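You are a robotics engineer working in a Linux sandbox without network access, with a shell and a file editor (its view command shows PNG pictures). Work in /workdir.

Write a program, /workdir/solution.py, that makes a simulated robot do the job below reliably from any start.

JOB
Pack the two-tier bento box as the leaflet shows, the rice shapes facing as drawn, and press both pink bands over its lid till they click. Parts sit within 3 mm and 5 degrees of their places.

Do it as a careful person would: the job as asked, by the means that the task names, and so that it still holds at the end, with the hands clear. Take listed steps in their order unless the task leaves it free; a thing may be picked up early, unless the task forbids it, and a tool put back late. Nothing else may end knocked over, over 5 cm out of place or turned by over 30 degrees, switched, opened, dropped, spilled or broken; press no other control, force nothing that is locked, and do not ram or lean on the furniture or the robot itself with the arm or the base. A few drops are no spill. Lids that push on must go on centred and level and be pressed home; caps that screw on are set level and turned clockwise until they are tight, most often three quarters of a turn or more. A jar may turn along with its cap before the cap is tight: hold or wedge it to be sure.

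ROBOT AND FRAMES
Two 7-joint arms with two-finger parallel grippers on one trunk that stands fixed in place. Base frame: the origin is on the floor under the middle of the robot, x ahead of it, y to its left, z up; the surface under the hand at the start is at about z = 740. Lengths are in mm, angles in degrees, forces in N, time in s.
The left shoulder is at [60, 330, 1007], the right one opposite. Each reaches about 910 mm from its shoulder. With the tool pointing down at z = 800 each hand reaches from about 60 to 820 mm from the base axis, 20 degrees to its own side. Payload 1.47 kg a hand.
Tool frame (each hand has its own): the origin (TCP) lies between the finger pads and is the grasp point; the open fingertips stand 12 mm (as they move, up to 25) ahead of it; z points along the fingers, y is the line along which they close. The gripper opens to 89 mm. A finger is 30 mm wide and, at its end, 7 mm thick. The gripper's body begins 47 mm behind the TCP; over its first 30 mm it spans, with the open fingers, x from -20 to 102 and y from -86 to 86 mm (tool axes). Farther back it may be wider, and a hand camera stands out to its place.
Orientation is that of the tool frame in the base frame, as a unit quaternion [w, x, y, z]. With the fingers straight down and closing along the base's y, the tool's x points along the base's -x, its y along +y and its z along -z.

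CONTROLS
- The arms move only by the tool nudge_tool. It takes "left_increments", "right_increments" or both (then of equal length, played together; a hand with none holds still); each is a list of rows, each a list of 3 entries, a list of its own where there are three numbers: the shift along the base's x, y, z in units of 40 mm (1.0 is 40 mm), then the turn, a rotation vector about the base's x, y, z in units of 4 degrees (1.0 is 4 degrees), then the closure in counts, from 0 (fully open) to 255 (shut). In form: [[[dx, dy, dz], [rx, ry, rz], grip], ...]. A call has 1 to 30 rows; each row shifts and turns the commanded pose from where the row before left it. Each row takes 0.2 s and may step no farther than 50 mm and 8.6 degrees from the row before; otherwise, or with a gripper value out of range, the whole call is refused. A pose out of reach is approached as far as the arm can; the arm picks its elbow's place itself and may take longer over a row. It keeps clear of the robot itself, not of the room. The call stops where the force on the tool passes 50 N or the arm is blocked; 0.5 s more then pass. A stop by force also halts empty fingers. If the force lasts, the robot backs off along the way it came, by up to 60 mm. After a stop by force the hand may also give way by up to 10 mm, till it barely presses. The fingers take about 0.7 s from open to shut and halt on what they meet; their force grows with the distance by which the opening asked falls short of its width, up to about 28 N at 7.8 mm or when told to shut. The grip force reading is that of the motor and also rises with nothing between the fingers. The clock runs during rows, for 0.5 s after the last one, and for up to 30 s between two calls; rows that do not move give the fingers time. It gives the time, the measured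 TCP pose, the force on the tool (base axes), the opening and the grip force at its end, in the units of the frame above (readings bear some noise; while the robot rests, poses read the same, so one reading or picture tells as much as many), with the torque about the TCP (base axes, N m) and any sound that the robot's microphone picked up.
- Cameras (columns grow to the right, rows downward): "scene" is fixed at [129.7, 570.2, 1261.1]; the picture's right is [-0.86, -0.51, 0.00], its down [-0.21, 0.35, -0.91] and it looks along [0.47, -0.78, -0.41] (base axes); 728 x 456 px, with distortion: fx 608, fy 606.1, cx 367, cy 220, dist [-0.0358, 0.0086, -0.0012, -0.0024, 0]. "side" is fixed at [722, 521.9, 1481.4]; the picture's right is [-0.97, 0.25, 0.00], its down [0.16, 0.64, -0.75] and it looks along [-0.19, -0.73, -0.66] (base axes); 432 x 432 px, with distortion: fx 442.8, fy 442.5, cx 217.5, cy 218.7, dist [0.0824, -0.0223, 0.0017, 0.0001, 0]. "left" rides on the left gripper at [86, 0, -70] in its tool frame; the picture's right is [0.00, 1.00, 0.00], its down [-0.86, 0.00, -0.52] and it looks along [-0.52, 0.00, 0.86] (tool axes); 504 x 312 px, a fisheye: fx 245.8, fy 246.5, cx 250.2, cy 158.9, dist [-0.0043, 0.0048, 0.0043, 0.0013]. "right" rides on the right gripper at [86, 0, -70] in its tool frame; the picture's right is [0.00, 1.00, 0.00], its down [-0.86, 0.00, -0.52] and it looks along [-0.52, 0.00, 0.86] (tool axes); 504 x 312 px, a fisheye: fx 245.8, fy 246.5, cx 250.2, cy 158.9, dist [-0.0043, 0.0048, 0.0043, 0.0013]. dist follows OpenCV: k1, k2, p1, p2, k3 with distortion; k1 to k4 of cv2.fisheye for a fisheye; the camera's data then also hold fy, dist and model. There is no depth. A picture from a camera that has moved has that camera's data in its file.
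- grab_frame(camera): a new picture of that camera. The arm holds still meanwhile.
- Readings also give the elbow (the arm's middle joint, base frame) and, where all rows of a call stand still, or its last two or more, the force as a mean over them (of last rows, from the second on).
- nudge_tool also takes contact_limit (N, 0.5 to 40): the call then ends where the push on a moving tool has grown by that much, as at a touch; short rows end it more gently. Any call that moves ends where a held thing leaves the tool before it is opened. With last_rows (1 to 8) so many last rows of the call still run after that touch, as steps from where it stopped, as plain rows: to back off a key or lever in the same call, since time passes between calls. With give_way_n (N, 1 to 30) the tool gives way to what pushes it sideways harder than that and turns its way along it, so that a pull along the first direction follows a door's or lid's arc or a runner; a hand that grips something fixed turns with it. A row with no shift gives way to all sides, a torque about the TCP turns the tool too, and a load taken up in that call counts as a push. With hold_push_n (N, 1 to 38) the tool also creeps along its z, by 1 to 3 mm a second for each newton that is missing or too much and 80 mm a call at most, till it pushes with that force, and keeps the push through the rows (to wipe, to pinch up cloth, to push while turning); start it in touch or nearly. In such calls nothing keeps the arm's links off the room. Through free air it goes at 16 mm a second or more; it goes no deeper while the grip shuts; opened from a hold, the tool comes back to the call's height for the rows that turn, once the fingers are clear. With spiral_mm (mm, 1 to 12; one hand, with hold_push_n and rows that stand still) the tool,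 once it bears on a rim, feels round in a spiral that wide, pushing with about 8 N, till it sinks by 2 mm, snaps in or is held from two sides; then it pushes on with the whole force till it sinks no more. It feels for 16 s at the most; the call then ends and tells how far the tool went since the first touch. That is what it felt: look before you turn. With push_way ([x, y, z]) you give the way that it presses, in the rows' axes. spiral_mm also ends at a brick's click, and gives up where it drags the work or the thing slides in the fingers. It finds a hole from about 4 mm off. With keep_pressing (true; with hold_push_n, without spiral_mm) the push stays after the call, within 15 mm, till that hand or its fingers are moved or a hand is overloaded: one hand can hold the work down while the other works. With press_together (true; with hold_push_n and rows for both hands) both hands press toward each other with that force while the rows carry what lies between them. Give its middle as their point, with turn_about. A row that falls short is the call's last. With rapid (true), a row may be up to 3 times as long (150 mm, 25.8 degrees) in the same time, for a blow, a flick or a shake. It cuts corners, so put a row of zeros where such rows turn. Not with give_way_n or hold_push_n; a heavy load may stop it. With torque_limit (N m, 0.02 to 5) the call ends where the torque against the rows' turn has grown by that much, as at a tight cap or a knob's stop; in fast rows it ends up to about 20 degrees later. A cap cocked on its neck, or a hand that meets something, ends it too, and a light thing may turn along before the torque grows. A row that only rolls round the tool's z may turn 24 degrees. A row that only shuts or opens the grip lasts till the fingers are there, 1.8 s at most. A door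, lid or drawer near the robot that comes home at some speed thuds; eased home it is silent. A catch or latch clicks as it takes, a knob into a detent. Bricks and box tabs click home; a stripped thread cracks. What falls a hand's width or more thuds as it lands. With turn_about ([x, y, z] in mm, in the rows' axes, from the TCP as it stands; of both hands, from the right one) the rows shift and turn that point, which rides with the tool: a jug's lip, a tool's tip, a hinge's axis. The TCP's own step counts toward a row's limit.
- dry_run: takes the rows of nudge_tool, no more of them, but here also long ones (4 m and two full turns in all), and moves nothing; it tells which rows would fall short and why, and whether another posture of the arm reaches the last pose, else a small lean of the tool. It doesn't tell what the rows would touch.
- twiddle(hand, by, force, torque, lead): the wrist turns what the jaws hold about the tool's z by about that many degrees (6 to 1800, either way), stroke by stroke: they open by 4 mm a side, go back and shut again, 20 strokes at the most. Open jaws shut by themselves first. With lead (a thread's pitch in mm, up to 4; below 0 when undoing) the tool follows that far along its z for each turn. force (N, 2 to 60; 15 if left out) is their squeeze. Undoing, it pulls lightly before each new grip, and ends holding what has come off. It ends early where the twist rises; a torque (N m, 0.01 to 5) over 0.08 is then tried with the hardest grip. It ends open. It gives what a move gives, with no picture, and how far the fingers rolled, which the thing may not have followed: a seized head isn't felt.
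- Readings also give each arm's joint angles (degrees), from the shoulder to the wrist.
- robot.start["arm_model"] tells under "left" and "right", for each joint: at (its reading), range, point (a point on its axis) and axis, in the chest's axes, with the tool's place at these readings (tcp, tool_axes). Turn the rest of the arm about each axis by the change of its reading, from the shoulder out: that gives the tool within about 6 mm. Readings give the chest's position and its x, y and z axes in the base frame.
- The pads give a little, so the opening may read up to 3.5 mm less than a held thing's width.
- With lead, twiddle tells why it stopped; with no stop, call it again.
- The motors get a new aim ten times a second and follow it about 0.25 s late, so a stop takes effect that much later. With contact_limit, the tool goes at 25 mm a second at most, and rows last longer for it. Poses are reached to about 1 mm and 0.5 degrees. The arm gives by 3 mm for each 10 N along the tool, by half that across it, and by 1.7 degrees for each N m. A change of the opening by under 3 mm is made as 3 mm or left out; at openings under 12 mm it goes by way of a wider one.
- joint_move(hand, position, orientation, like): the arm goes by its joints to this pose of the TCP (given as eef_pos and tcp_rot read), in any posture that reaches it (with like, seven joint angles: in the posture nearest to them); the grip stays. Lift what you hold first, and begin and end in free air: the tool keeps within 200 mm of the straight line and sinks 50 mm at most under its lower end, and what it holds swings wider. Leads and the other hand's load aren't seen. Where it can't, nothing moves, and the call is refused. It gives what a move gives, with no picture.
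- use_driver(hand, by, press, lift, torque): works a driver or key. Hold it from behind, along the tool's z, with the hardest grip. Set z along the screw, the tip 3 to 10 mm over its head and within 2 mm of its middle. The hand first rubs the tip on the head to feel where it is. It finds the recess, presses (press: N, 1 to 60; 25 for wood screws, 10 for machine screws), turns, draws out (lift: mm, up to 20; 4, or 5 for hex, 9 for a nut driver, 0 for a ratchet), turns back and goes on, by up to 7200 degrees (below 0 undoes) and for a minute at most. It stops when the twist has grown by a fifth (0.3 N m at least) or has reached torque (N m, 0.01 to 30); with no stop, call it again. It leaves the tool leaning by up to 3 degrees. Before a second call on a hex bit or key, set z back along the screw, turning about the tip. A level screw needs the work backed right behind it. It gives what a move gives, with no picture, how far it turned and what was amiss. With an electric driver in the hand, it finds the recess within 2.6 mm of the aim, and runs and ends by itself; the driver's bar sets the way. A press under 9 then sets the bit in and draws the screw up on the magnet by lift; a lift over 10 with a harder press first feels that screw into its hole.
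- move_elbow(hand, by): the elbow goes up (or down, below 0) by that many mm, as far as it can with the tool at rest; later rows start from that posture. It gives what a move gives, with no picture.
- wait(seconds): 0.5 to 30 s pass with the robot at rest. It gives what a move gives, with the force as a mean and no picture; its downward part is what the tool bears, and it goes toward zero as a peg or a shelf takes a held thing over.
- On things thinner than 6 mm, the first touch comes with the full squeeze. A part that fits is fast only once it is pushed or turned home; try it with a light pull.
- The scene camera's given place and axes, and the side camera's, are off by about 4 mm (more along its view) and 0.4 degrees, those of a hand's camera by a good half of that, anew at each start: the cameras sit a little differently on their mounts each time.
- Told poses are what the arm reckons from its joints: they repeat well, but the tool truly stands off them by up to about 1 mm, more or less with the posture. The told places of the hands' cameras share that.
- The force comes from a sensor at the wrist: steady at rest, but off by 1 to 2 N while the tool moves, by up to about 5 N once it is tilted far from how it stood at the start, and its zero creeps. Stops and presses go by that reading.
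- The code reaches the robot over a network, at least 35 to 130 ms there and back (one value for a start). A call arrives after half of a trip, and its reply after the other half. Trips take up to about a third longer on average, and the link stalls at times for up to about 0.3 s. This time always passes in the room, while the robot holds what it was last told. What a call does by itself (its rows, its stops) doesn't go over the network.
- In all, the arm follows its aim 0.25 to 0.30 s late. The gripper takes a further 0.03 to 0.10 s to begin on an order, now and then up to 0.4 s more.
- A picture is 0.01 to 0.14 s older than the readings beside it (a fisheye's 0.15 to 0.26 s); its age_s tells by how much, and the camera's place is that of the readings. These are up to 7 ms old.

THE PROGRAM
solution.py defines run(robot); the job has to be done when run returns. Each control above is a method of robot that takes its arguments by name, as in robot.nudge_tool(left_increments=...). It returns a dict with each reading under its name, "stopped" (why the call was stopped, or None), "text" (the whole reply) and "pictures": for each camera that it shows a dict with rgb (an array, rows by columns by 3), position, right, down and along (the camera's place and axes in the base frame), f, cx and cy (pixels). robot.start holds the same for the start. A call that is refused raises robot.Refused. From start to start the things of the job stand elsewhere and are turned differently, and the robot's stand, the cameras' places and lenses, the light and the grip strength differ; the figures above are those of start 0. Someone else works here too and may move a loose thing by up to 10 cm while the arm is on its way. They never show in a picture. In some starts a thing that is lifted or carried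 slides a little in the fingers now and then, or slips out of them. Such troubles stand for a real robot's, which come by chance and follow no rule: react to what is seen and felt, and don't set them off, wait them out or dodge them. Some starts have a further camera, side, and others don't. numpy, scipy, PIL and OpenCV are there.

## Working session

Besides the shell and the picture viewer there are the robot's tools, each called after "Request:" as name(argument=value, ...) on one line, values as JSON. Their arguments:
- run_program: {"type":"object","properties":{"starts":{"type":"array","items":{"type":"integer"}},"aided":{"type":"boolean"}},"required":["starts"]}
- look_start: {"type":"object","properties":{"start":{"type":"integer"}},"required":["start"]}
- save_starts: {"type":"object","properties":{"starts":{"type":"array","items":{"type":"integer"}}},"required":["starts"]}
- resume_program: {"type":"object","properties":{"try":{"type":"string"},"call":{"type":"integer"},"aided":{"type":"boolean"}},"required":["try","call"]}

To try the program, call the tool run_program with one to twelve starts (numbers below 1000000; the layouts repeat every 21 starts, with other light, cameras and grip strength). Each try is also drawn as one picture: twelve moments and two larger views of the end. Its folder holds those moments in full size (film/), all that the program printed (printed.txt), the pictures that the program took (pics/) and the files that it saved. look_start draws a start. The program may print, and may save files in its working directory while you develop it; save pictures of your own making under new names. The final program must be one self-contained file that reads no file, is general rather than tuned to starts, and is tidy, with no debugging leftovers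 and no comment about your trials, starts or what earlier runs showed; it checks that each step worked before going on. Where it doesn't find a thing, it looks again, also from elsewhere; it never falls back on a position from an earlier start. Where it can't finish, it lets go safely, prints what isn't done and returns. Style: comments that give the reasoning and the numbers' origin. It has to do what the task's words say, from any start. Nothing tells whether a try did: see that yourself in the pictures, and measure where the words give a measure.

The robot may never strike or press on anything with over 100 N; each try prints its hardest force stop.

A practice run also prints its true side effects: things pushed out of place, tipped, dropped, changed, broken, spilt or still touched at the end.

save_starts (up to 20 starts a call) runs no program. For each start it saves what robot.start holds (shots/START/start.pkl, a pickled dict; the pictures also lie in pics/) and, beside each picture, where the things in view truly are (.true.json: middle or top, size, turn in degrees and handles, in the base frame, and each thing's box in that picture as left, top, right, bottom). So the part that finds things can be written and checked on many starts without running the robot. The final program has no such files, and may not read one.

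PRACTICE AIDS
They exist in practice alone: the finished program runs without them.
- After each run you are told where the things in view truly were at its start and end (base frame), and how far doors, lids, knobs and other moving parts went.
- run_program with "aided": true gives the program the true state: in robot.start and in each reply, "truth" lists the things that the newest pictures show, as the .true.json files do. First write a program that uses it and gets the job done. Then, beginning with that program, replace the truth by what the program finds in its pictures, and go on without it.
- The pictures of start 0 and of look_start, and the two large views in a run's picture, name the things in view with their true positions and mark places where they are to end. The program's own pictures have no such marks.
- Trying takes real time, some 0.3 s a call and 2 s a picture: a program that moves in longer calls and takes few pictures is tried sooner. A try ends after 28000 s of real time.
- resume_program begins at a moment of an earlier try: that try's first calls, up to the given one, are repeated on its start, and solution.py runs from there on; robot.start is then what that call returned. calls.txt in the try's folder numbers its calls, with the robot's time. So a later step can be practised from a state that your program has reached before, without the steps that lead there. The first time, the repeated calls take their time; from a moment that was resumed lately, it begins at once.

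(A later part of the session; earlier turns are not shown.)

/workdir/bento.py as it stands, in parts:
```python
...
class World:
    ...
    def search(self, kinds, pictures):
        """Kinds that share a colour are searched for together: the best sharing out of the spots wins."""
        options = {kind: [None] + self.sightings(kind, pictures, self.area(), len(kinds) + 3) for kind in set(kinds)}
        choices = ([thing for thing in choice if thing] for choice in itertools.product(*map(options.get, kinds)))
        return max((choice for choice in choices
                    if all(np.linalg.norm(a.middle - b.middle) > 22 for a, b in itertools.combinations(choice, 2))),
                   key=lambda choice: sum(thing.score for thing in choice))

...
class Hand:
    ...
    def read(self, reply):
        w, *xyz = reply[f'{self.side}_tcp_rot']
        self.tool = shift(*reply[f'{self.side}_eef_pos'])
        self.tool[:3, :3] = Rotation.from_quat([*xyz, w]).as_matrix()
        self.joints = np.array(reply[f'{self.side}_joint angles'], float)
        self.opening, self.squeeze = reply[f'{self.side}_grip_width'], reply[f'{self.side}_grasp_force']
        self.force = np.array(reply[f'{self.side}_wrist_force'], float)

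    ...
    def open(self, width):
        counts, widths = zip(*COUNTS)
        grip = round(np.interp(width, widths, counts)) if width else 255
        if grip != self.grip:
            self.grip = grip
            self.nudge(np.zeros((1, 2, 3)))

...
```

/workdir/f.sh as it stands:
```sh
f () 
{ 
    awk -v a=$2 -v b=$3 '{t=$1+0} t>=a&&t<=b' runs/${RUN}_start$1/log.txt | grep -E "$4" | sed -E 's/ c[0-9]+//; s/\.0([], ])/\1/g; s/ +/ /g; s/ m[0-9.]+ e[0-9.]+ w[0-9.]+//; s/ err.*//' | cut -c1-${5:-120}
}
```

```bash
cd /workdir && ls runs/053_start65 && sed -n 574,590p runs/053_start65/calls.txt | cut -c1-400; grep -h "weak 2[4-9]" runs/05*/log.txt | wc -l; for d in runs/04[3-9]* runs/05*; do [ -f $d/log.txt ] && awk -v d=$d '/== /{k=$5} /  grip /{g=$5" "$6} /release/{if(k=="meatball"||k=="tomato"){r=$0; f=1}} /weak/{if(f&&(k=="meatball"||k=="tomato")&&$5<30){print d,k,"grip",g,"weak",$5,$6,$7}} /stack/{f=0}' $d/log.txt; done | tail -80
```

```text
calls.txt
film
film.png
frames.pkl
log.txt
pics
printed.txt
solution.py
574 833.0 s wait
575 833.1 s grab_frame
576 834.3 s nudge_tool
577 835.5 s nudge_tool
578 838.3 s nudge_tool
579 839.1 s nudge_tool
580 840.2 s wait
581 841.5 s nudge_tool
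582 842.6 s wait
583 843.8 s nudge_tool
584 844.8 s nudge_tool
585 846.0 s joint_move
586 847.1 s wait
587 847.2 s grab_frame
588 849.2 s joint_move
589 851.0 s joint_move
590 852.1 s wait
31
runs/043_start16 meatball grip 23.2 2.8 weak 24.8 25.2 0.1
runs/043_start16 tomato grip 22.1 1.3 weak 24.2 24.8 0.0
runs/043_start49 meatball grip 23.2 2.5 weak 24.8 25.2 0.0
runs/043_start49 tomato grip 22.3 3.0 weak 24.2 24.9 0.0
runs/043_start9 meatball grip 23.1 2.8 weak 26.400000000000002 25.2 0.0
runs/043_start9 tomato grip 22.1 1.9 weak 24.2 24.7 0.1
runs/044_start52 meatball grip 23.1 3.5 weak 24.8 25.2 0.0
runs/044_start52 tomato grip 21.9 1.5 weak 24.2 24.9 0.2
runs/044_start53 meatball grip 22.8 2.9 weak 24.8 25.1 0.1
runs/044_start53 tomato grip 22.1 1.4 weak 24.2 24.4 0.1
runs/044_start54 meatball grip 22.1 1.5 weak 24.8 24.8 0.1
runs/044_start54 tomato grip 22.4 3.1 weak 24.2 24.8 0.1
runs/044_start55 meatball grip 24.3 4.8 weak 27.3 26.7 0.0
runs/044_start55 tomato grip 22.4 2.2 weak 24.2 24.8 0.0
runs/044_start56 meatball grip 25.7 3.5 weak 21.6 22.4 0.2
runs/044_start56 meatball grip 25.7 3.5 weak 21.6 22.8 0.5
runs/044_start56 meatball grip 23.1 3.0 weak 24.8 24.5 0.0
runs/044_start56 tomato grip 22.8 4.0 weak 24.2 25.2 0.0
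runs/044_start57 meatball grip 24.0 4.5 weak 26.900000000000002 26.4 0.0
runs/044_start57 tomato grip 22.3 3.3 weak 24.2 25.2 0.1
runs/044_start58 meatball grip 23.5 3.3 weak 26.8 26.4 0.0
runs/044_start58 tomato grip 21.6 1.6 weak 24.2 24.5 0.1
runs/044_start59 meatball grip 23.2 3.3 weak 26.5 26.0 0.1
runs/044_start59 tomato grip 22.4 2.9 weak 24.2 24.8 0.0
runs/046_start23 meatball grip 23.6 3.5 weak 26.5 25.1 0.1
runs/046_start23 tomato grip 22.3 3.0 weak 24.2 24.8 0.0
runs/046_start48 meatball grip 23.3 2.2 weak 26.6 25.2 0.0
runs/046_start60 meatball grip 23.2 3.4 weak 24.8 25.2 0.0
runs/046_start60 tomato grip 22.4 3.2 weak 24.2 24.8 0.1
runs/046_start61 meatball grip 23.2 3.6 weak 24.8 24.3 0.0
runs/046_start61 meatball grip 23.2 3.6 weak 27.6 26.2 0.1
runs/046_start61 tomato grip 22.4 2.4 weak 24.2 24.7 0.1
runs/046_start63 meatball grip 24.5 1.7 weak 21.6 22.3 0.1
runs/046_start63 meatball grip 24.5 1.7 weak 21.6 22.7 0.6
runs/046_start63 meatball grip 22.7 2.5 weak 24.8 24.8 0.0
runs/046_start63 tomato grip 22.0 2.6 weak 24.2 24.5 0.0
runs/053_start23 meatball grip 23.6 3.7 weak 26.900000000000002 26.4 0.1
runs/053_start23 tomato grip 22.3 3.0 weak 24.2 24.8 0.0
runs/053_start44 meatball grip 24.4 6.3 weak 27.7 26.8 0.1
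runs/053_start44 tomato grip 22.0 2.6 weak 24.2 24.8 0.0
runs/053_start55 meatball grip 24.3 4.7 weak 27.6 26.7 0.1
runs/053_start55 tomato grip 22.4 1.8 weak 24.2 24.8 0.0
runs/053_start60 meatball grip 22.4 1.3 weak 24.8 25.2 0.0
runs/053_start60 tomato grip 25.2 4.7 weak 21 22.0 0.6
runs/053_start60 tomato grip 22.0 2.9 weak 24.2 24.8 0.1
runs/053_start62 meatball grip 22.8 2.2 weak 24.8 25.2 0.1
runs/053_start62 tomato grip 21.6 1.5 weak 24.2 24.4 0.2
runs/053_start63 meatball grip 24.5 2.6 weak 21.6 22.3 0.9
runs/053_start63 meatball grip 22.3 1.3 weak 24.8 25.2 0.0
runs/053_start63 tomato grip 22.3 3.1 weak 24.2 24.8 0.1
runs/053_start64 meatball grip 23.2 2.3 weak 26.5 25.9 0.1
runs/053_start64 tomato grip 22.1 2.3 weak 24.2 24.8 0.0
runs/053_start65 meatball grip 23.9 4.7 weak 27.2 26.9 0.1
runs/053_start65 tomato grip 22.1 2.2 weak 24.2 24.8 0.1
```

```bash
cd /workdir && cat src/b_shapes.py; grep -n "def hand_boxes" -B22 -A32 src/*.py | cut -d- -f3- | head -90
```

```text
# --------------------------------------------------------------------------------------- shapes
# Each part is a few convex pieces, with its origin in the middle of its foot. The sizes were
# measured on the parts with the hand cameras and the jaws.

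def prism(circles, levels):
    """Corners of the hull of circles (x, y, radius), at levels (z, how far drawn in)."""
    angles = np.radians(np.arange(0, 360, 11.25))
    points = np.array([(x + max(r - inset, 0) * np.cos(a), y + max(r - inset, 0) * np.sin(a), z)
                       for x, y, r in circles for z, inset in levels for a in angles])
    flat = len(levels) == 1
    return points[ConvexHull(points[:, :2] if flat else points).vertices]


def slab(half_x, half_y, heights, round_by=0.0, x=0.0, y=0.0):
    corners = [(x + i * (half_x - round_by), y + j * (half_y - round_by), round_by)
               for i in (-1, 1) for j in (-1, 1)]
    return prism(corners, [(z, 0) for z in heights])


def lathe(profile):
    """A body of revolution from its (radius, z) pairs."""
    return prism([(0, 0, 50)], [(z, 50 - r) for r, z in profile])


def ball(radius, middle):
    """A ball whose middle stands so high over its flat foot."""
    rise = np.linspace(np.arcsin(-middle / radius), np.pi / 2, 14)
    return lathe(zip(radius * np.cos(rise), middle + radius * np.sin(rise)))


def walls(foot, rim):
    """Floor and 4 mm walls of the box or the tier."""
    return ([slab(87, 48, (foot, foot + 4))]
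            + [slab(2, 48, (foot, rim), x=85 * s) for s in (-1, 1)]
            + [slab(87, 2, (foot, rim), y=46 * s) for s in (-1, 1)])


def skin(corners, step):
    """Points about a step apart all over a convex piece."""
    points = [corners]
    for triangle in corners[ConvexHull(corners).simplices]:
        n = int(np.ptp(triangle, axis=0).max() * 1.5 / step) + 1
        i, j = np.triu_indices(n + 1)
        points.append(np.stack([i, j - i, n - j], 1) / n @ triangle)
    points = np.vstack(points)
    return points[np.unique(np.round(points / step), axis=0, return_index=True)[1]]


LYING, FLAT, OVER = turn(x=90), turn(y=90), turn(y=180)


class Shape:
    """looks: (colour, piece) pairs whose outlines show in a picture. solids: what is in the way.
    section: the height at which the part is searched for. repeat: the turn after which it looks
    the same, 0 if it is round. sides: the turns that lay it on each side that it may fall on."""

    def __init__(self, looks, section, repeat, solids=None, sides=(), step=2.0):
        self.looks, self.section, self.repeat, self.sides = looks, section, repeat, sides
        self.solids = solids or [piece for _, piece in looks]
        self.bounds = np.array([(piece.min(0), piece.max(0)) for piece in self.solids])
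        self.corners = np.vstack(self.solids)
        self.skin = np.vstack([skin(piece, step) for piece in self.solids])
        self.height = self.corners[:, 2].max()
        self.middle = np.array([0, 0, self.height / 2])
        self.radius = np.linalg.norm(self.corners[:, :2], axis=1).max()
        self.symmetries = [turn(z=yaw) for yaw in range(0, 360, repeat or 15)]
        self.upside_down = shift(z=self.height) @ OVER


RICE_LEVELS = [(0, 2.5), (1, .7), (3, 0), (23, 0), (25.2, .8), (26.2, 2.5)]
# The leaflet leans back by 30 degrees, and others stand in line with it. The origin is its
# lower right corner.
LEAFLETS = np.array([(x, y, z) for y in (0, 900) for x, z in ((0, 0), (150, 260), (170, 0))], float)

SHAPES = {
    'leaflets': Shape([], 0, 360, [LEAFLETS], step=7),
    # The window sill, with its origin on the floor at the wall.
    'sill': Shape([], 0, 360, [slab(250, 31, (999, 1033), x=250, y=31)], step=7),
    'tray': Shape([('slate', slab(160, 87, (0, 9), 14))], 9, 180, step=4),
    'box': Shape([('red', slab(83.2, 45, (44,), 3))], 44, 180,
                 walls(0, 45) + [slab(11, 54, (1, 8), x=55 * s) for s in (-1, 1)]),
    'tier': Shape([('red', slab(83.2, 45, (50,), 3))], 50, 180, walls(6, 51) + [slab(82, 43, (0, 6))]),
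    'lid': Shape([('red', slab(23.5, 6.7, (15, 36.3), 1.5)), ('lacquer', slab(87, 48, (11.5,), 6.5))], 30, 180,
                 [slab(24, 7, (14, 39)), slab(87, 48, (0, 15))]),
    'band': Shape([('pink', slab(11, 53, (92, 100)))]
                  + [('pink', slab(11, 2, (0, 92), y=51 * s)) for s in (-1, 1)], 96, 180, sides=[FLAT]),
    'divider': Shape([('green', slab(2, 43.5, (0, 33)))], 28, 180, sides=[FLAT]),
    'divider top': Shape([('light', slab(2, 43.5, (33,)))], 33, 180, [slab(2, 43.5, (0, 33))]),
    'rack': Shape([], 0, 180, [slab(85, 32, (0, 8)), slab(85, 32, (8, 17))]),
    # Two lobes and a tip; the tip points along -y.
    'heart': Shape([('rose', prism([(10.3 * s, 8.3, 12), (0, -15.7, 4.7)], RICE_LEVELS)) for s in (-1, 1)],
                   16, 360, sides=[LYING @ turn(z=roll) for roll in (-50.6, 50.6, 180)]),
    # The origin is under its red dot, and one corner points along +y.
    'triangle': Shape([('white', prism([(-14.2, -8.2, 8.5), (14.2, -8.2, 8.5), (0, 16.4, 8.5)], RICE_LEVELS))],
                      16, 120, sides=[LYING]),
    # Against the table, the cup's pale rim hardly shows.
    'cup': Shape([('orange', lathe([(14.7, 0), (19.6, 20)]))], 15, 0, [lathe([(14.7, 0), (20.2, 20)])], [turn(x=75)]),
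    'roll': Shape([('yellow', lathe([(16.5, 0), (17.6, 1.2), (17.6, 24.6), (16.5, 25.8)]))], 16, 0, sides=[LYING]),
    'pot': Shape([('blue', lathe([(14.7, 18), (14.7, 27), (13.7, 28)])), ('sauce', lathe([(12.5, 0), (12.5, 18)]))],
                 22, 0, sides=[turn(x=82)]),
    'fish cake': Shape([('white', lathe([(16, 0), (16.9, 1), (16.9, 19), (16, 20)]))], 15, 0, sides=[LYING]),
    'tomato': Shape([('tomato', ball(12.9, 12))], 13, 0),
    'meatball': Shape([('brown', ball(13.2, 12.3))], 13, 0),
}
# Against the tier's red lining only the cup's bright rim stands out.
PACKED_CUP = Shape([('rim', lathe([(20.2, 20)]))], 20, 0, SHAPES['cup'].solids)
# A divider is also the same upside down.
SHAPES['divider'].symmetries += [shift(z=33) @ turn(x=180), shift(z=33) @ turn(y=180)]
BALLS = ('tomato', 'meatball')
# These have the same outline either way up.
SLICES = ('heart', 'triangle', 'roll', 'fish cake')
FOOD = ('cup', 'pot') + SLICES + BALLS


class Thing:
    def __init__(self, kind, pose):
        self.kind, self.shape, self.pose = kind, SHAPES[kind], pose
        self.score = 0.0
        # Pictures taken since it last moved.
        self.pictures = []
        # The carries that were begun on it where it stands.
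        self.tried = []
        # How often no hand could take it.
        self.passed_over = 0
        # Whether it was found in the same place twice running.
        self.steady = False
        # Whether it has gone missing, and the poses at which it may have left the hand.
        self.missing, self.traces = False, []
        # Whether it has ever fallen, so that it may be any way up and on top of anything.
        self.fallen = False
        # Whether it may not be down on its seat.
        self.unseated = False
        # Where dividers sit in it. They have no play, and so help to measure it.
        self.filled_slots = []
        self.skinned = None, None

    @property
    def skin(self):
        """Points all over it, and their lowest and highest coordinates."""
        if self.skinned[0] is not self.pose:
            points = carry(self.pose, self.shape.skin)
            self.skinned = self.pose, (points, points.min(0), points.max(0))
        return self.skinned[1]

    @property
    def middle(self):
        return carry(self.pose, self.shape.middle)


# ---------------------------------------------------------------------------------- the gripper

def tip_ahead(opening):
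    """How far the fingertips stand ahead of the TCP: the fingers swing on 55 mm links."""
    return np.sqrt(55 ** 2 - (opening / 2 - 8.93) ** 2) - 29.94


@lru_cache(maxsize=None)
def hand_boxes(opening):
    """Low and high corners of boxes round the gripper, in the tool frame, as the other hand's
    camera shows it. The first eight are the fingers and their links."""
    pad, tip = opening / 2, tip_ahead(opening)
    finger = [((-15.5, pad, tip - 40), (15.5, pad + 7, tip)),
              ((-8, pad, tip - 42), (8, pad + 13.2, tip - 7.5)),
              ((-15, pad, tip - 64), (15, pad + 17, tip - 40)),
              ((-8, pad, -90), (8, 55 + .36 * opening, tip - 50))]
    mirrored = [((x0, -y1, z0), (x1, -y0, z1)) for (x0, y0, z0), (x1, y1, z1) in finger]
    body = [((-25, -53, -100), (31, 53, -47)), ((-38, -55, -180), (38, 55, -100)),
            ((-40, -40, -303), (40, 40, -180)), ((-57, -17, -123), (-30, 17, -80))]
    camera = [((73, -15, -101), (112, 15, -63)), ((30, -6, -128), (85, 6, -85))]
    return np.array(finger + mirrored + body + camera)


def box_corners(boxes):
    pick = np.array(list(itertools.product((0, 1), repeat=3)))
    return boxes[:, pick, np.arange(3)]


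    @property
    def skin(self):
        """Points all over it, and their lowest and highest coordinates."""
        if self.skinned[0] is not self.pose:
            points = carry(self.pose, self.shape.skin)
            self.skinned = self.pose, (points, points.min(0), points.max(0))
        return self.skinned[1]

    @property
    def middle(self):
        return carry(self.pose, self.shape.middle)


# ---------------------------------------------------------------------------------- the gripper

def tip_ahead(opening):
    """How far the fingertips stand ahead of the TCP: the fingers swing on 55 mm links."""
    return np.sqrt(55 ** 2 - (opening / 2 - 8.93) ** 2) - 29.94


@lru_cache(maxsize=None)
src/b_shapes.py:159:def hand_boxes(opening):
    """Low and high corners of boxes round the gripper, in the tool frame, as the other hand's
    camera shows it. The first eight are the fingers and their links."""
    pad, tip = opening / 2, tip_ahead(opening)
    finger = [((-15.5, pad, tip - 40), (15.5, pad + 7, tip)),
              ((-8, pad, tip - 42), (8, pad + 13.2, tip - 7.5)),
              ((-15, pad, tip - 64), (15, pad + 17, tip - 40)),
              ((-8, pad, -90), (8, 55 + .36 * opening, tip - 50))]
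    mirrored = [((x0, -y1, z0), (x1, -y0, z1)) for (x0, y0, z0), (x1, y1, z1) in finger]
    body = [((-25, -53, -100), (31, 53, -47)), ((-38, -55, -180), (38, 55, -100)),
            ((-40, -40, -303), (40, 40, -180)), ((-57, -17, -123), (-30, 17, -80))]
    camera = [((73, -15, -101), (112, 15, -63)), ((30, -6, -128), (85, 6, -85))]
    return np.array(finger + mirrored + body + camera)


def box_corners(boxes):
    pick = np.array(list(itertools.product((0, 1), repeat=3)))
    return boxes[:, pick, np.arange(3)]
```

```bash
cd /workdir; cat bs.py; python bs.py 053 | tail -40
```

```text
import glob,re,sys,numpy as np
for kind in ('meatball','tomato'):
    A=[]
    for f in sorted(sum((glob.glob(f'runs/{r}_start*/log.txt') for r in sys.argv[1:]),[])):
        L=open(f).read().split('\n');seq=[];tk=None
        for i,l in enumerate(L):
            if f'locate {kind}' in l: lt=re.findall(r't(\d+)',l)[-1]
            if f'RESULT {kind}' in l:
                m=re.search(r'\] ([-\d.]+),([-\d.]+),.*true \[ *([-\d.]+) +([-\d.]+) *\] y\S+ t(\d+)',l)
                c=re.search(r'RESULT cup.*?\] ([-\d.]+),([-\d.]+),',L[i+1]+L[i+2]+L[i+3]+L[i+4])
                if m: seq.append([float(x) for x in m.groups()]+([float(x) for x in c.groups()] if c else [np.nan]*2))
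            if f'DRAG {kind}' in l: seq.append('D')
        if seq and seq[0]!='D':
            A.append(seq[0][:4])
            if 'D' in seq or np.hypot(*seq[0][2:4])>1.8: print(f[5:-8],kind[:4],lt,' '.join(s if s=='D' else f'({s[0]},{s[1]}|{s[2]},{s[3]} t{s[4]:.0f} c{s[5]},{s[6]})' for s in seq))
    A=np.array(A);print(kind,len(A),np.median(A,0),A.std(0),(A[:,:2]-A[:,2:]).mean(0),(A[:,:2]-A[:,2:]).std(0))
053_start23 meat 76 (3.0,1.7|2.8,0.7 t76 c1.7,0.8) D (1.7,1.6|1.8,0.7 t76 c0.7,-0.1) D (0.7,0.3|1.8,-0.3 t76 c-0.0,-1.7) (-0.0,0.6|1.4,0.7 t76 c-0.2,-0.9)
053_start44 meat 76 (3.9,1.2|4.8,-0.2 t75 c0.8,-0.8) D (3.4,-1.0|5.8,-0.2 t75 c1.0,-0.9) D (0.9,-0.5|3.8,-0.2 t75 c-0.9,-0.8) (3.7,0.5|3.8,0.7 t76 c1.7,0.5) D (2.2,-0.2|1.7,-0.5 t76 c-0.2,-0.4) D (1.0,0.6|0.8,0.6 t76 c-0.8,0.6)
053_start55 meat 104 (0.7,3.5|1.7,4.5 t104 c1.4,0.4) D (2.0,2.7|1.7,3.5 t104 c1.5,0.7) D (1.7,0.9|2.6,3.3 t104 c1.1,0.5) (-3.0,2.4|2.0,2.0 t104 c1.3,0.2) D (0.5,4.3|2.0,4.1 t104 c2.0,1.2) D (1.7,4.5|1.3,3.7 t104 c2.3,1.4) D (1.8,1.5|2.3,1.6 t104 c2.1,1.1) D (0.6,-1.1|1.4,-0.4 t104 c1.1,-0.8)
053_start63 meat 0 (2.5,-0.5|1.0,0.2 t0 c-0.8,-0.9) D (2.6,-1.3|2.0,-0.8 t0 c-0.4,-0.8) D (2.3,-1.7|0.9,-0.8 t0 c-0.6,-0.7) D (2.5,-1.2|1.0,-0.8 t0 c-0.6,-1.1) D (2.3,-1.6|0.9,-0.9 t0 c-0.1,-0.8) (2.5,-1.3|0.8,-1.3 t0 c-0.1,-0.7) D (2.6,-0.9|-0.2,-1.3 t0 c0.2,-0.8) D (2.8,-1.1|0.8,-1.3 t0 c0.3,-0.8) D (3.0,-1.0|0.7,-1.4 t0 c0.6,-0.7) D (3.2,-0.7|0.7,-0.4 t0 c0.6,-0.6)
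053_start64 meat 175 (1.2,1.5|-0.1,1.9 t175 c1.2,0.9) (1.7,1.5|0.8,1.8 t175 c1.7,0.5) D (-0.1,1.2|-0.2,0.9 t175 c-0.2,0.1)
053_start65 meat 76 (2.3,0.5|4.5,2.0 t72 c1.1,0.6) D (0.7,1.8|2.5,2.0 t76 c-0.2,1.5) (1.2,1.6|4.3,2.7 t72 c0.3,1.8)
meatball 8 [1.75 0.85 1.35 0.55] [1.22652966 1.38473824 1.82071415 1.4813423 ] [-0.075 -0.375] [1.15947186 0.97050245]
053_start44 toma 0 (2.9,0.1|2.6,-0.3 t0 c2.1,1.4) D (0.5,-1.3|0.7,-1.4 t0 c-0.0,-0.1) (0.4,-1.3|0.6,-1.3 t0 c-0.0,-0.3)
053_start65 toma 0 (3.0,-1.2|4.9,-2.0 t2 c1.6,0.2) D (0.5,-0.5|2.8,-0.8 t2 c-0.1,2.0) (1.2,-2.6|2.9,-1.1 t2 c0.5,-1.1) D (1.4,2.0|2.9,1.0 t2 c0.1,2.3) D (0.4,2.6|2.8,2.1 t2 c-0.1,5.0) D (1.1,2.0|3.0,2.7 t2 c0.4,5.2) D (1.2,1.2|2.8,0.2 t2 c0.9,2.7)
tomato 8 [ 0.1   0.    0.05 -0.3 ] [1.34576883 0.60091077 1.87599973 0.83954973] [-0.0875  0.275 ] [0.82376802 0.32691742]
```

```bash
cd /workdir && RUN=053; . ./f.sh; f 55 940 1040 "." 220; echo; f 55 1370 1500 "." 220
```

```text
952s p97 stack 339.9,-38.2,779 y-90.4 t0 | true [340, -38, 804] y-90 t0
952s p97 load 24.3 5 | true [325, 18, 861] y21 t104
958s p97 release 361.6,18.4,794 y-165.2 t0.3 [-0.7 -0.1 -0.3] 5.1
962s p97 weak 27.6 26.7 0.1
975s p98 stack 339.6,-38.5,779 y-89.9 t0 | true [339, -38, 804] y-90 t0
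986s p99 stack 339.6,-38.8,779 y-90.3 t0 | true [339, -38, 804] y-90 t0
991s p100 stack 339.6,-39,779 y-90 t0 | true [339, -38, 804] y-90 t0
991s p100 RESULT meatball [3.6 0. ] 0.7,3.5,0 y0 t0 mo0.31 true [1.7 4.5] y115 t104 z786.0
991s p100 stack 339.6,-38.5,779 y-89.9 t0 | true [339, -38, 804] y-90 t0
991s p100 stack 339.6,-38.8,779 y-90.3 t0 | true [339, -38, 804] y-90 t0
991s p100 RESULT cup [1.4 0. ] 1.4,0.4,0 y0 t0 true [1.9 1.2] y256 t0 z789.0
991s p100 DRAG meatball
998s p100 SETBACK the left hand did not get there (None)
1001s p100 == meatball (-56.7, 21.5, 11.5)
1004s p101 stack 339,-38.7,779 y-90.2 t0 | true [339, -38, 804] y-90 t0
1008s p102 stack 339.1,-38.6,779 y-90.2 t0 | true [339, -38, 804] y-90 t0
1012s p103 stack 339.5,-39,779 y-89.9 t0 | true [339, -38, 804] y-90 t0
1012s p103 RESULT meatball [3.4 0. ] 2,2.7,0 y-0 t0 mo0.31 true [1.7 3.5] y115 t104 z786.0
1012s p103 stack 339,-38.7,779 y-90.2 t0 | true [339, -38, 804] y-90 t0
1012s p103 stack 339.1,-38.6,779 y-90.2 t0 | true [339, -38, 804] y-90 t0
1012s p103 RESULT cup [1.6 0. ] 1.5,0.7,0 y-0 t0 true [1.9 0.3] y256 t0 z789.0
1012s p103 DRAG meatball
1016s p103 SETBACK the left hand did not get there (None)
1018s p103 == meatball (-56.7, 21.5, 11.5)
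1021s p104 stack 339.6,-38.9,779 y-89.8 t0 | true [339, -37, 804] y-90 t0
1025s p105 stack 339.1,-38.6,779 y-90.2 t0 | true [339, -37, 804] y-90 t0
1025s p105 RESULT meatball [2. 0.] 1.7,0.9,0 y-0 t0 mo0.32 true [2.6 3.3] y115 t104 z786.0
1025s p105 stack 339.6,-38.9,779 y-89.8 t0 | true [339, -37, 804] y-90 t0
1025s p105 RESULT cup [1.2 0. ] 1.1,0.5,-0 y0 t0 true [2.1 0.7] y256 t0 z789.0
1025s p105 == tomato (-56.7, -21.5, 11.5)
1040s p107 locate tomato 871.1,-388,740 y0 t0 m0.58 | true [871, -389, 752] y-22 t0
1040s p107 ASIDE tomato
1040s p107 take right 861,-388,772.8 y-0 t24 [38. 25.8 23.3 34. ]

1374s p138 stack 337.7,-36.6,779 y-91.3 t0 | true [337, -38, 804] y-91 t0
1378s p139 stack 337.3,-37.4,779 y-91.1 t0 | true [337, -38, 804] y-91 t0
1378s p139 RESULT pot [1.5 0. ] 1.4,0.5,0 y-0 t0 
1378s p139 == meatball (-56.7, 21.5, 11.5)
1381s p140 stack 337.2,-37.9,779 y-91.2 t0 | true [337, -38, 804] y-91 t0
1386s p141 stack 337.7,-37.1,779 y-91.1 t0 | true [337, -38, 804] y-91 t0
1391s p142 stack 337.2,-37.5,779 y-91.6 t0 | true [337, -38, 804] y-91 t0
1391s p142 RESULT meatball [3.8 0. ] -3,2.4,0 y-0 t0 mo0.27 true [2. 2.] y115 t104 z786.0
1391s p142 stack 337.2,-37.9,779 y-91.2 t0 | true [337, -38, 804] y-91 t0
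1391s p142 RESULT cup [1.3 0. ] 1.3,0.2,0 y-0 t0 true [1.5 0.3] y256 t0 z789.0
1391s p142 DRAG meatball
1397s p142 .. nudge_tool stopped in row 4 (right hand): touch [([362.6, 22, 843.2], [-0.6, -0.3, 0.3])]
1408s p143 stack 338.2,-37.2,779 y-91.4 t0 | true [338, -37, 804] y-91 t0
1413s p144 stack 337.6,-37.5,779 y-91.7 t0 | true [338, -37, 804] y-91 t0
1422s p145 stack 338,-38.4,779 y-91.5 t0 | true [338, -37, 804] y-91 t0
1422s p145 RESULT meatball [4.4 0. ] 0.5,4.3,0 y-0 t0 mo0.27 true [2. 4.1] y115 t104 z785.0
1422s p145 stack 338.2,-37.2,779 y-91.4 t0 | true [338, -37, 804] y-91 t0
1422s p145 stack 337.6,-37.5,779 y-91.7 t0 | true [338, -37, 804] y-91 t0
1422s p145 stack 338,-38.4,779 y-91.5 t0 | true [338, -37, 804] y-91 t0
1422s p145 RESULT cup [2.4 0. ] 2,1.2,0 y0 t0 true [3.4 1.1] y255 t0 z789.0
1422s p145 DRAG meatball
1430s p145 SETBACK the right hand did not get there (None)
1432s p145 == meatball (-56.7, 21.5, 11.5)
1434s p146 stack 339.3,-35.4,779 y-91 t0 | true [339, -36, 804] y-91 t0
1438s p147 stack 339.2,-36.2,779 y-91.1 t0 | true [339, -36, 804] y-91 t0
1446s p148 stack 339.1,-35.4,779 y-90.9 t0 | true [339, -36, 804] y-91 t0
1446s p148 RESULT meatball [4.8 0. ] 1.7,4.5,0 y0 t0 mo0.25 true [1.3 3.7] y116 t104 z785.0
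1446s p148 stack 339.3,-35.4,779 y-91 t0 | true [339, -36, 804] y-91 t0
1446s p148 stack 339.2,-36.2,779 y-91.1 t0 | true [339, -36, 804] y-91 t0
1446s p148 stack 339.1,-35.4,779 y-90.9 t0 | true [339, -36, 804] y-91 t0
1446s p148 RESULT cup [2.6 0. ] 2.3,1.4,0 y0 t0 true [1.6 1.7] y256 t0 z789.0
1446s p148 DRAG meatball
1450s p148 SETBACK the right hand did not get there (None)
1452s p148 == meatball (-56.7, 21.5, 11.5)
1455s p149 stack 339.8,-32.6,779 y-91 t0 | true [340, -33, 804] y-91 t0
1459s p150 stack 339.7,-33.6,779 y-91.2 t0 | true [340, -33, 804] y-91 t0
1466s p151 stack 339.7,-33,779 y-90.9 t0 | true [340, -33, 804] y-91 t0
1466s p151 RESULT meatball [2.4 0. ] 1.8,1.5,0 y0 t0 mo0.25 true [2.3 1.6] y115 t104 z786.0
1466s p151 stack 339.8,-32.6,779 y-91 t0 | true [340, -33, 804] y-91 t0
1466s p151 stack 339.6,-33.6,779 y-91.2 t0 | true [340, -33, 804] y-91 t0
1466s p151 stack 339.7,-33,779 y-90.9 t0 | true [340, -33, 804] y-91 t0
1466s p151 RESULT cup [2.4 0. ] 2.1,1.1,-0 y0 t0 true [2.6 0.6] y256 t0 z789.0
1466s p151 DRAG meatball
1474s p151 .. nudge_tool stopped in row 5 (right hand): touch [([364.4, 22, 841], [-0.8, -0.5, 1.2])]
1483s p152 stack 339.9,-32.8,779 y-90.9 t0 | true [340, -33, 804] y-91 t0
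1483s p152 RESULT meatball [1.3 0. ] 0.6,-1.1,0 y0 t0 mo0.26 true [ 1.4 -0.4] y114 t104 z787.0
1483s p152 stack 339.9,-32.8,779 y-90.9 t0 | true [340, -33, 804] y-91 t0
1487s p153 stack 339.6,-33.3,779 y-91 t0 | true [340, -33, 804] y-91 t0
1487s p153 RESULT cup [1.4 0. ] 1.1,-0.8,0 y-0 t0 true [ 1.6 -0.4] y255 t0 z789.0
1487s p153 == tomato (-56.7, -21.5, 11.5)
1492s p154 stack 339.8,-32.9,779 y-90.9 t0 | true [340, -33, 804] y-91 t0
1492s p154 RESULT tomato [0.9 0. ] -0.8,-0.5,0 y-0 t0 mo0.33 true [ 0. -0.4] y129 t0 z793.0
1492s p154 stack 339.8,-32.9,779 y-90.9 t0 | true [340, -33, 804] y-91 t0
1500s p155 stack 339.6,-34,779 y-91 t0 | true [340, -33, 804] y-91 t0
1500s p155 RESULT cup [1.4 0. ] 0.5,-1.3,0 y0 t0 true [ 1.4 -1.5] y-43 t0 z789.0
1500s p155 == roll (0, 21.5, 10)
```

```bash
cd /workdir && cat > bs2.py <<'E'
import glob,re,sys,numpy as np
for kind in ('meatball','tomato'):
    A=[]
    for f in sorted(sum((glob.glob(f'runs/{r}_start*/log.txt') for r in sys.argv[1:]),[])):
        L=open(f).read().split('\n');on=False;g=e=w=rel=None
        for i,l in enumerate(L):
            if '== ' in l: on=kind in l
            if not on: continue
            if '  grip ' in l: g=l.split()[4:6]
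            if '  load ' in l and 'err' in l: e=re.search(r'y(\S+) t(\d+) err \[(.*?)\]',l).groups()
            if ' weak ' in l: w=l.split()[5]
            if f'RESULT {kind}' in l:
                m=re.search(r'\] ([-\d.]+),([-\d.]+),.*true \[ *([-\d.]+) +([-\d.]+) *\] y(\S+) t(\d+)',l)
                if m and e:
                    ee=np.array(e[2].split(),float);v=[float(x) for x in m.groups()]
                    A.append(v[2:4])
                    if kind=='meatball' or np.hypot(*v[2:4])>2: print(f[5:-8],kind[:4],g,w,'inhand',ee[1],-ee[0],-ee[2],f'y{e[0]} t{e[1]}','-> true',v[2:4],f'y{(v[4]-90+180)%360-180} t{v[5]}','own',v[:2])
                break
    A=np.array(A);print(kind,len(A),A.mean(0),A.std(0))
E
python bs2.py 041 042 043 044 046 053
```

```text
041_start16 meat ['22.8', '2.2'] 25.2 inhand -0.4 1.0 0.1 y165.0 t0 -> true [0.6, -0.8] y-15.0 t0.0 own [2.0, -0.9]
041_start22 meat ['23.2', '2.9'] 25.2 inhand 0.4 0.5 -0.1 y-134.0 t175 -> true [0.6, 1.2] y45.0 t175.0 own [2.0, 1.8]
041_start30 meat ['23.2', '2.2'] 31.9 inhand -0.3 -0.8 0.0 y-7.0 t0 -> true [-0.2, -1.3] y171.0 t0.0 own [0.8, -1.0]
041_start48 meat ['23.3', '2.9'] 25.2 inhand -0.2 0.4 -0.2 y-71.0 t0 -> true [0.7, -0.4] y-72.0 t0.0 own [0.5, 0.5]
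041_start50 meat ['22.8', '1.9'] 25.3 inhand 0.1 0.0 -0.5 y29.0 t0 -> true [-0.4, -0.8] y28.0 t0.0 own [0.5, -1.0]
041_start52 meat ['22.8', '2.9'] 25.2 inhand 0.1 0.8 0.3 y-161.0 t1 -> true [0.7, 0.6] y-162.0 t0.0 own [0.8, 0.2]
043_start16 meat ['23.2', '2.8'] 25.2 inhand 0.5 0.2 -0.1 y-135.0 t0 -> true [-0.2, -0.2] y45.0 t0.0 own [-0.2, 0.0]
043_start49 meat ['23.2', '2.5'] 25.2 inhand -0.1 0.3 0.4 y130.0 t0 -> true [0.6, -0.8] y131.0 t0.0 own [1.2, -1.1]
043_start9 meat ['23.1', '2.8'] 25.2 inhand -0.1 -0.9 0.7 y-20.0 t0 -> true [0.8, -1.1] y162.0 t0.0 own [0.6, -1.8]
044_start52 meat ['23.1', '3.5'] 25.2 inhand 0.2 0.7 0.5 y-157.0 t0 -> true [0.7, -0.6] y-160.0 t0.0 own [1.3, 0.3]
044_start53 meat ['22.8', '2.9'] 25.1 inhand -0.1 -0.4 -0.4 y-10.0 t0 -> true [-0.2, -0.1] y-11.0 t0.0 own [0.3, -0.8]
044_start54 meat ['22.1', '1.5'] 24.8 inhand -0.8 -0.5 -0.3 y113.0 t0 -> true [-0.3, -0.4] y-68.0 t0.0 own [0.5, -0.3]
044_start55 meat ['24.3', '4.8'] 26.7 inhand 0.6 -1.3 0.4 y18.0 t103 -> true [-2.3, 0.4] y12.0 t79.0 own [-3.4, 0.4]
044_start56 meat ['23.1', '3.0'] 24.5 inhand 0.4 1.0 0.3 y35.0 t0 -> true [0.8, -1.3] y-144.0 t0.0 own [-1.0, -0.5]
044_start57 meat ['24.0', '4.5'] 26.4 inhand -0.7 0.4 -0.1 y139.0 t79 -> true [-0.3, -0.6] y137.0 t76.0 own [1.0, -0.8]
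044_start58 meat ['23.5', '3.3'] 26.4 inhand -0.1 0.6 -0.0 y-179.0 t0 -> true [-0.2, -1.3] y0.0 t0.0 own [0.8, -0.5]
044_start59 meat ['23.2', '3.3'] 26.0 inhand -0.0 0.0 -0.4 y-25.0 t0 -> true [1.7, 0.6] y-24.0 t0.0 own [2.1, -0.1]
046_start23 meat ['23.6', '3.5'] 25.1 inhand 0.5 -0.9 0.7 y78.0 t77 -> true [0.8, 1.7] y-102.0 t76.0 own [2.2, 2.3]
046_start48 meat ['23.3', '2.2'] 25.2 inhand -0.2 0.5 0.2 y-71.0 t0 -> true [0.7, -0.6] y-72.0 t0.0 own [2.0, -0.4]
046_start60 meat ['23.2', '3.4'] 25.2 inhand 0.5 -0.2 0.3 y-21.0 t0 -> true [-0.1, 0.0] y-19.0 t0.0 own [0.5, -0.8]
046_start61 meat ['23.2', '3.6'] 26.2 inhand 0.2 0.0 -0.4 y72.0 t0 -> true [1.9, 1.1] y-105.0 t0.0 own [2.5, 0.7]
046_start63 meat ['22.7', '2.5'] 24.8 inhand 0.2 -0.2 -0.3 y-13.0 t0 -> true [0.9, 0.9] y166.0 t0.0 own [1.8, 0.8]
053_start23 meat ['23.6', '3.7'] 26.4 inhand -0.4 -0.9 -0.0 y76.0 t77 -> true [2.8, 0.7] y-101.0 t76.0 own [3.0, 1.7]
053_start44 meat ['24.4', '6.3'] 26.8 inhand 0.5 -0.2 0.4 y63.0 t76 -> true [4.8, -0.2] y-118.0 t75.0 own [3.9, 1.2]
053_start55 meat ['24.3', '4.7'] 26.7 inhand 0.6 -0.3 0.5 y21.0 t104 -> true [1.7, 4.5] y25.0 t104.0 own [0.7, 3.5]
053_start60 meat ['22.4', '1.3'] 25.2 inhand -0.7 -0.2 0.2 y-21.0 t0 -> true [-0.1, -0.1] y-20.0 t0.0 own [0.0, -0.7]
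053_start62 meat ['22.8', '2.2'] 25.2 inhand 0.5 -0.7 0.9 y104.0 t0 -> true [0.6, 0.4] y105.0 t0.0 own [1.0, -0.8]
053_start63 meat ['22.3', '1.3'] 25.2 inhand 0.1 -0.0 0.0 y-29.0 t0 -> true [1.0, 0.2] y150.0 t0.0 own [2.5, -0.5]
053_start64 meat ['23.2', '2.3'] 25.9 inhand 0.2 0.0 -0.2 y-134.0 t175 -> true [-0.1, 1.9] y44.0 t175.0 own [1.2, 1.5]
053_start65 meat ['23.9', '4.7'] 26.9 inhand -0.1 -0.6 -0.4 y76.0 t77 -> true [4.5, 2.0] y-103.0 t72.0 own [2.3, 0.5]
meatball 30 [0.75       0.18666667] [1.37349918 1.21702734]
044_start58 toma ['21.6', '1.6'] 24.5 inhand 0.1 -1.0 0.0 y-166.0 t0 -> true [-1.3, -2.4] y15.0 t0.0 own [-0.8, -1.2]
046_start48 toma ['22.9', '4.2'] 34.0 inhand 338.0 81.3 -108.8 y75.0 t106 -> true [5.7, -1.5] y104.0 t107.0 own [6.1, -3.0]
053_start44 toma ['22.0', '2.6'] 24.8 inhand -0.3 -0.6 -0.4 y-169.0 t0 -> true [2.6, -0.3] y12.0 t0.0 own [2.9, 0.1]
053_start65 toma ['22.1', '2.2'] 24.8 inhand -0.3 -1.0 -0.0 y130.0 t0 -> true [4.9, -2.0] y-48.0 t2.0 own [3.0, -1.2]
tomato 30 [-0.16666667 -0.29      ] [1.68549366 0.79134906]
```

```bash
cd /workdir && grep -n "def mottle" -A75 src/c_camera.py
```

```text
340:def mottle(picture, pose, finest, coarsest):
341-    """How much the brightness varies, over lengths in a range, on a disc of 9 mm round a pose."""
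342-    grid = np.stack(np.mgrid[-9:9.1:.5, -9:9.1:.5, :1], -1)[:, :, 0]
343-    sharp, blurred = (cv2.GaussianBlur(shades(picture, carry(pose, grid)), (0, 0), 2 * length)
344-                      for length in (finest, coarsest))
345-    return (sharp - blurred)[np.linalg.norm(grid, axis=2) < 9].std()
346-
347-
348-def roughness(picture, pose):
349-    """Fine mottle against coarse mottle, which does not hang on the light."""
350-    return mottle(picture, pose, .2, .6) / mottle(picture, pose, 1.2, 3)
351-
352-
353-def rings(picture, pose):
354-    """How much more the brightness changes outward from a pose than round it."""
355-    radii, angles = np.mgrid[3:11:.5, 0:2 * np.pi:.1]
356-    outward = np.stack([np.cos(angles), np.sin(angles), 0 * angles], -1)
357-    across, along = (np.subtract(*(shades(picture, carry(pose, radii[..., None] * outward + step * way))
358-                                   for step in (.6, -.6))).std() for way in (outward, np.cross(UP, outward)))
359-    return across / along
360-
361-
362-def ball_in_cup(thing, picture):
363-    """The pose of a ball in its cup, seen from above, or None. Cup and ball are of much the same
364-    colour, but an empty cup is plain (a mottle of up to 0.1, a ball's 0.2 and more), and the ball's edge
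365-    mirrors the cup's rim as a thin bright ring."""
366-    middle = thing.pose @ shift(z=13)
367-    if mottle(picture, middle, .4, 5) < .145:
368-        return None
369-    angles, centres = np.radians(np.arange(0, 360, 6)), np.mgrid[-5.5:5.6:.25, -5.5:5.6:.25, :1].reshape(3, -1).T
370-    circle = np.c_[np.cos(angles), np.sin(angles), 0 * angles]
371-    inner, ring, outer = (shades(picture, carry(middle, centres[:, None] + (thing.shape.radius + more) * circle))
372-                          for more in (-1, .2, 1.4))
373-    ridge = (np.clip(ring - inner, -.3, .3) + np.clip(ring - outer, -.3, .3)).mean(1)
374-    return thing.pose @ shift(*centres[ridge.argmax()])
375-
376-
377-def uncertainty(thing, view, others):
378-    """By how many mm a fit of a standing thing may err in a view. Points are good to 1.5 px each,
379-    but the thing's height and all its edges may also be off together, by 0.7 mm."""
380-    known = np.diag(np.array([4, 4, .7, 4, .7]) ** -2.0)
381-    for _, points, normals in visible_outline(thing, thing.pose, view, others):
382-        lever = np.cross(points - thing.middle, normals)[:, 2] / 70
383-        scale = view.lens['f'] / np.linalg.norm(points - view.eye, axis=1) / 1.5
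384-        rows = np.c_[normals, lever, np.ones(len(points))] * scale[:, None]
385-        known = known + rows.T @ rows
386-    return np.sqrt(np.diag(inverse(known))[[0, 1, 3]].sum())
```

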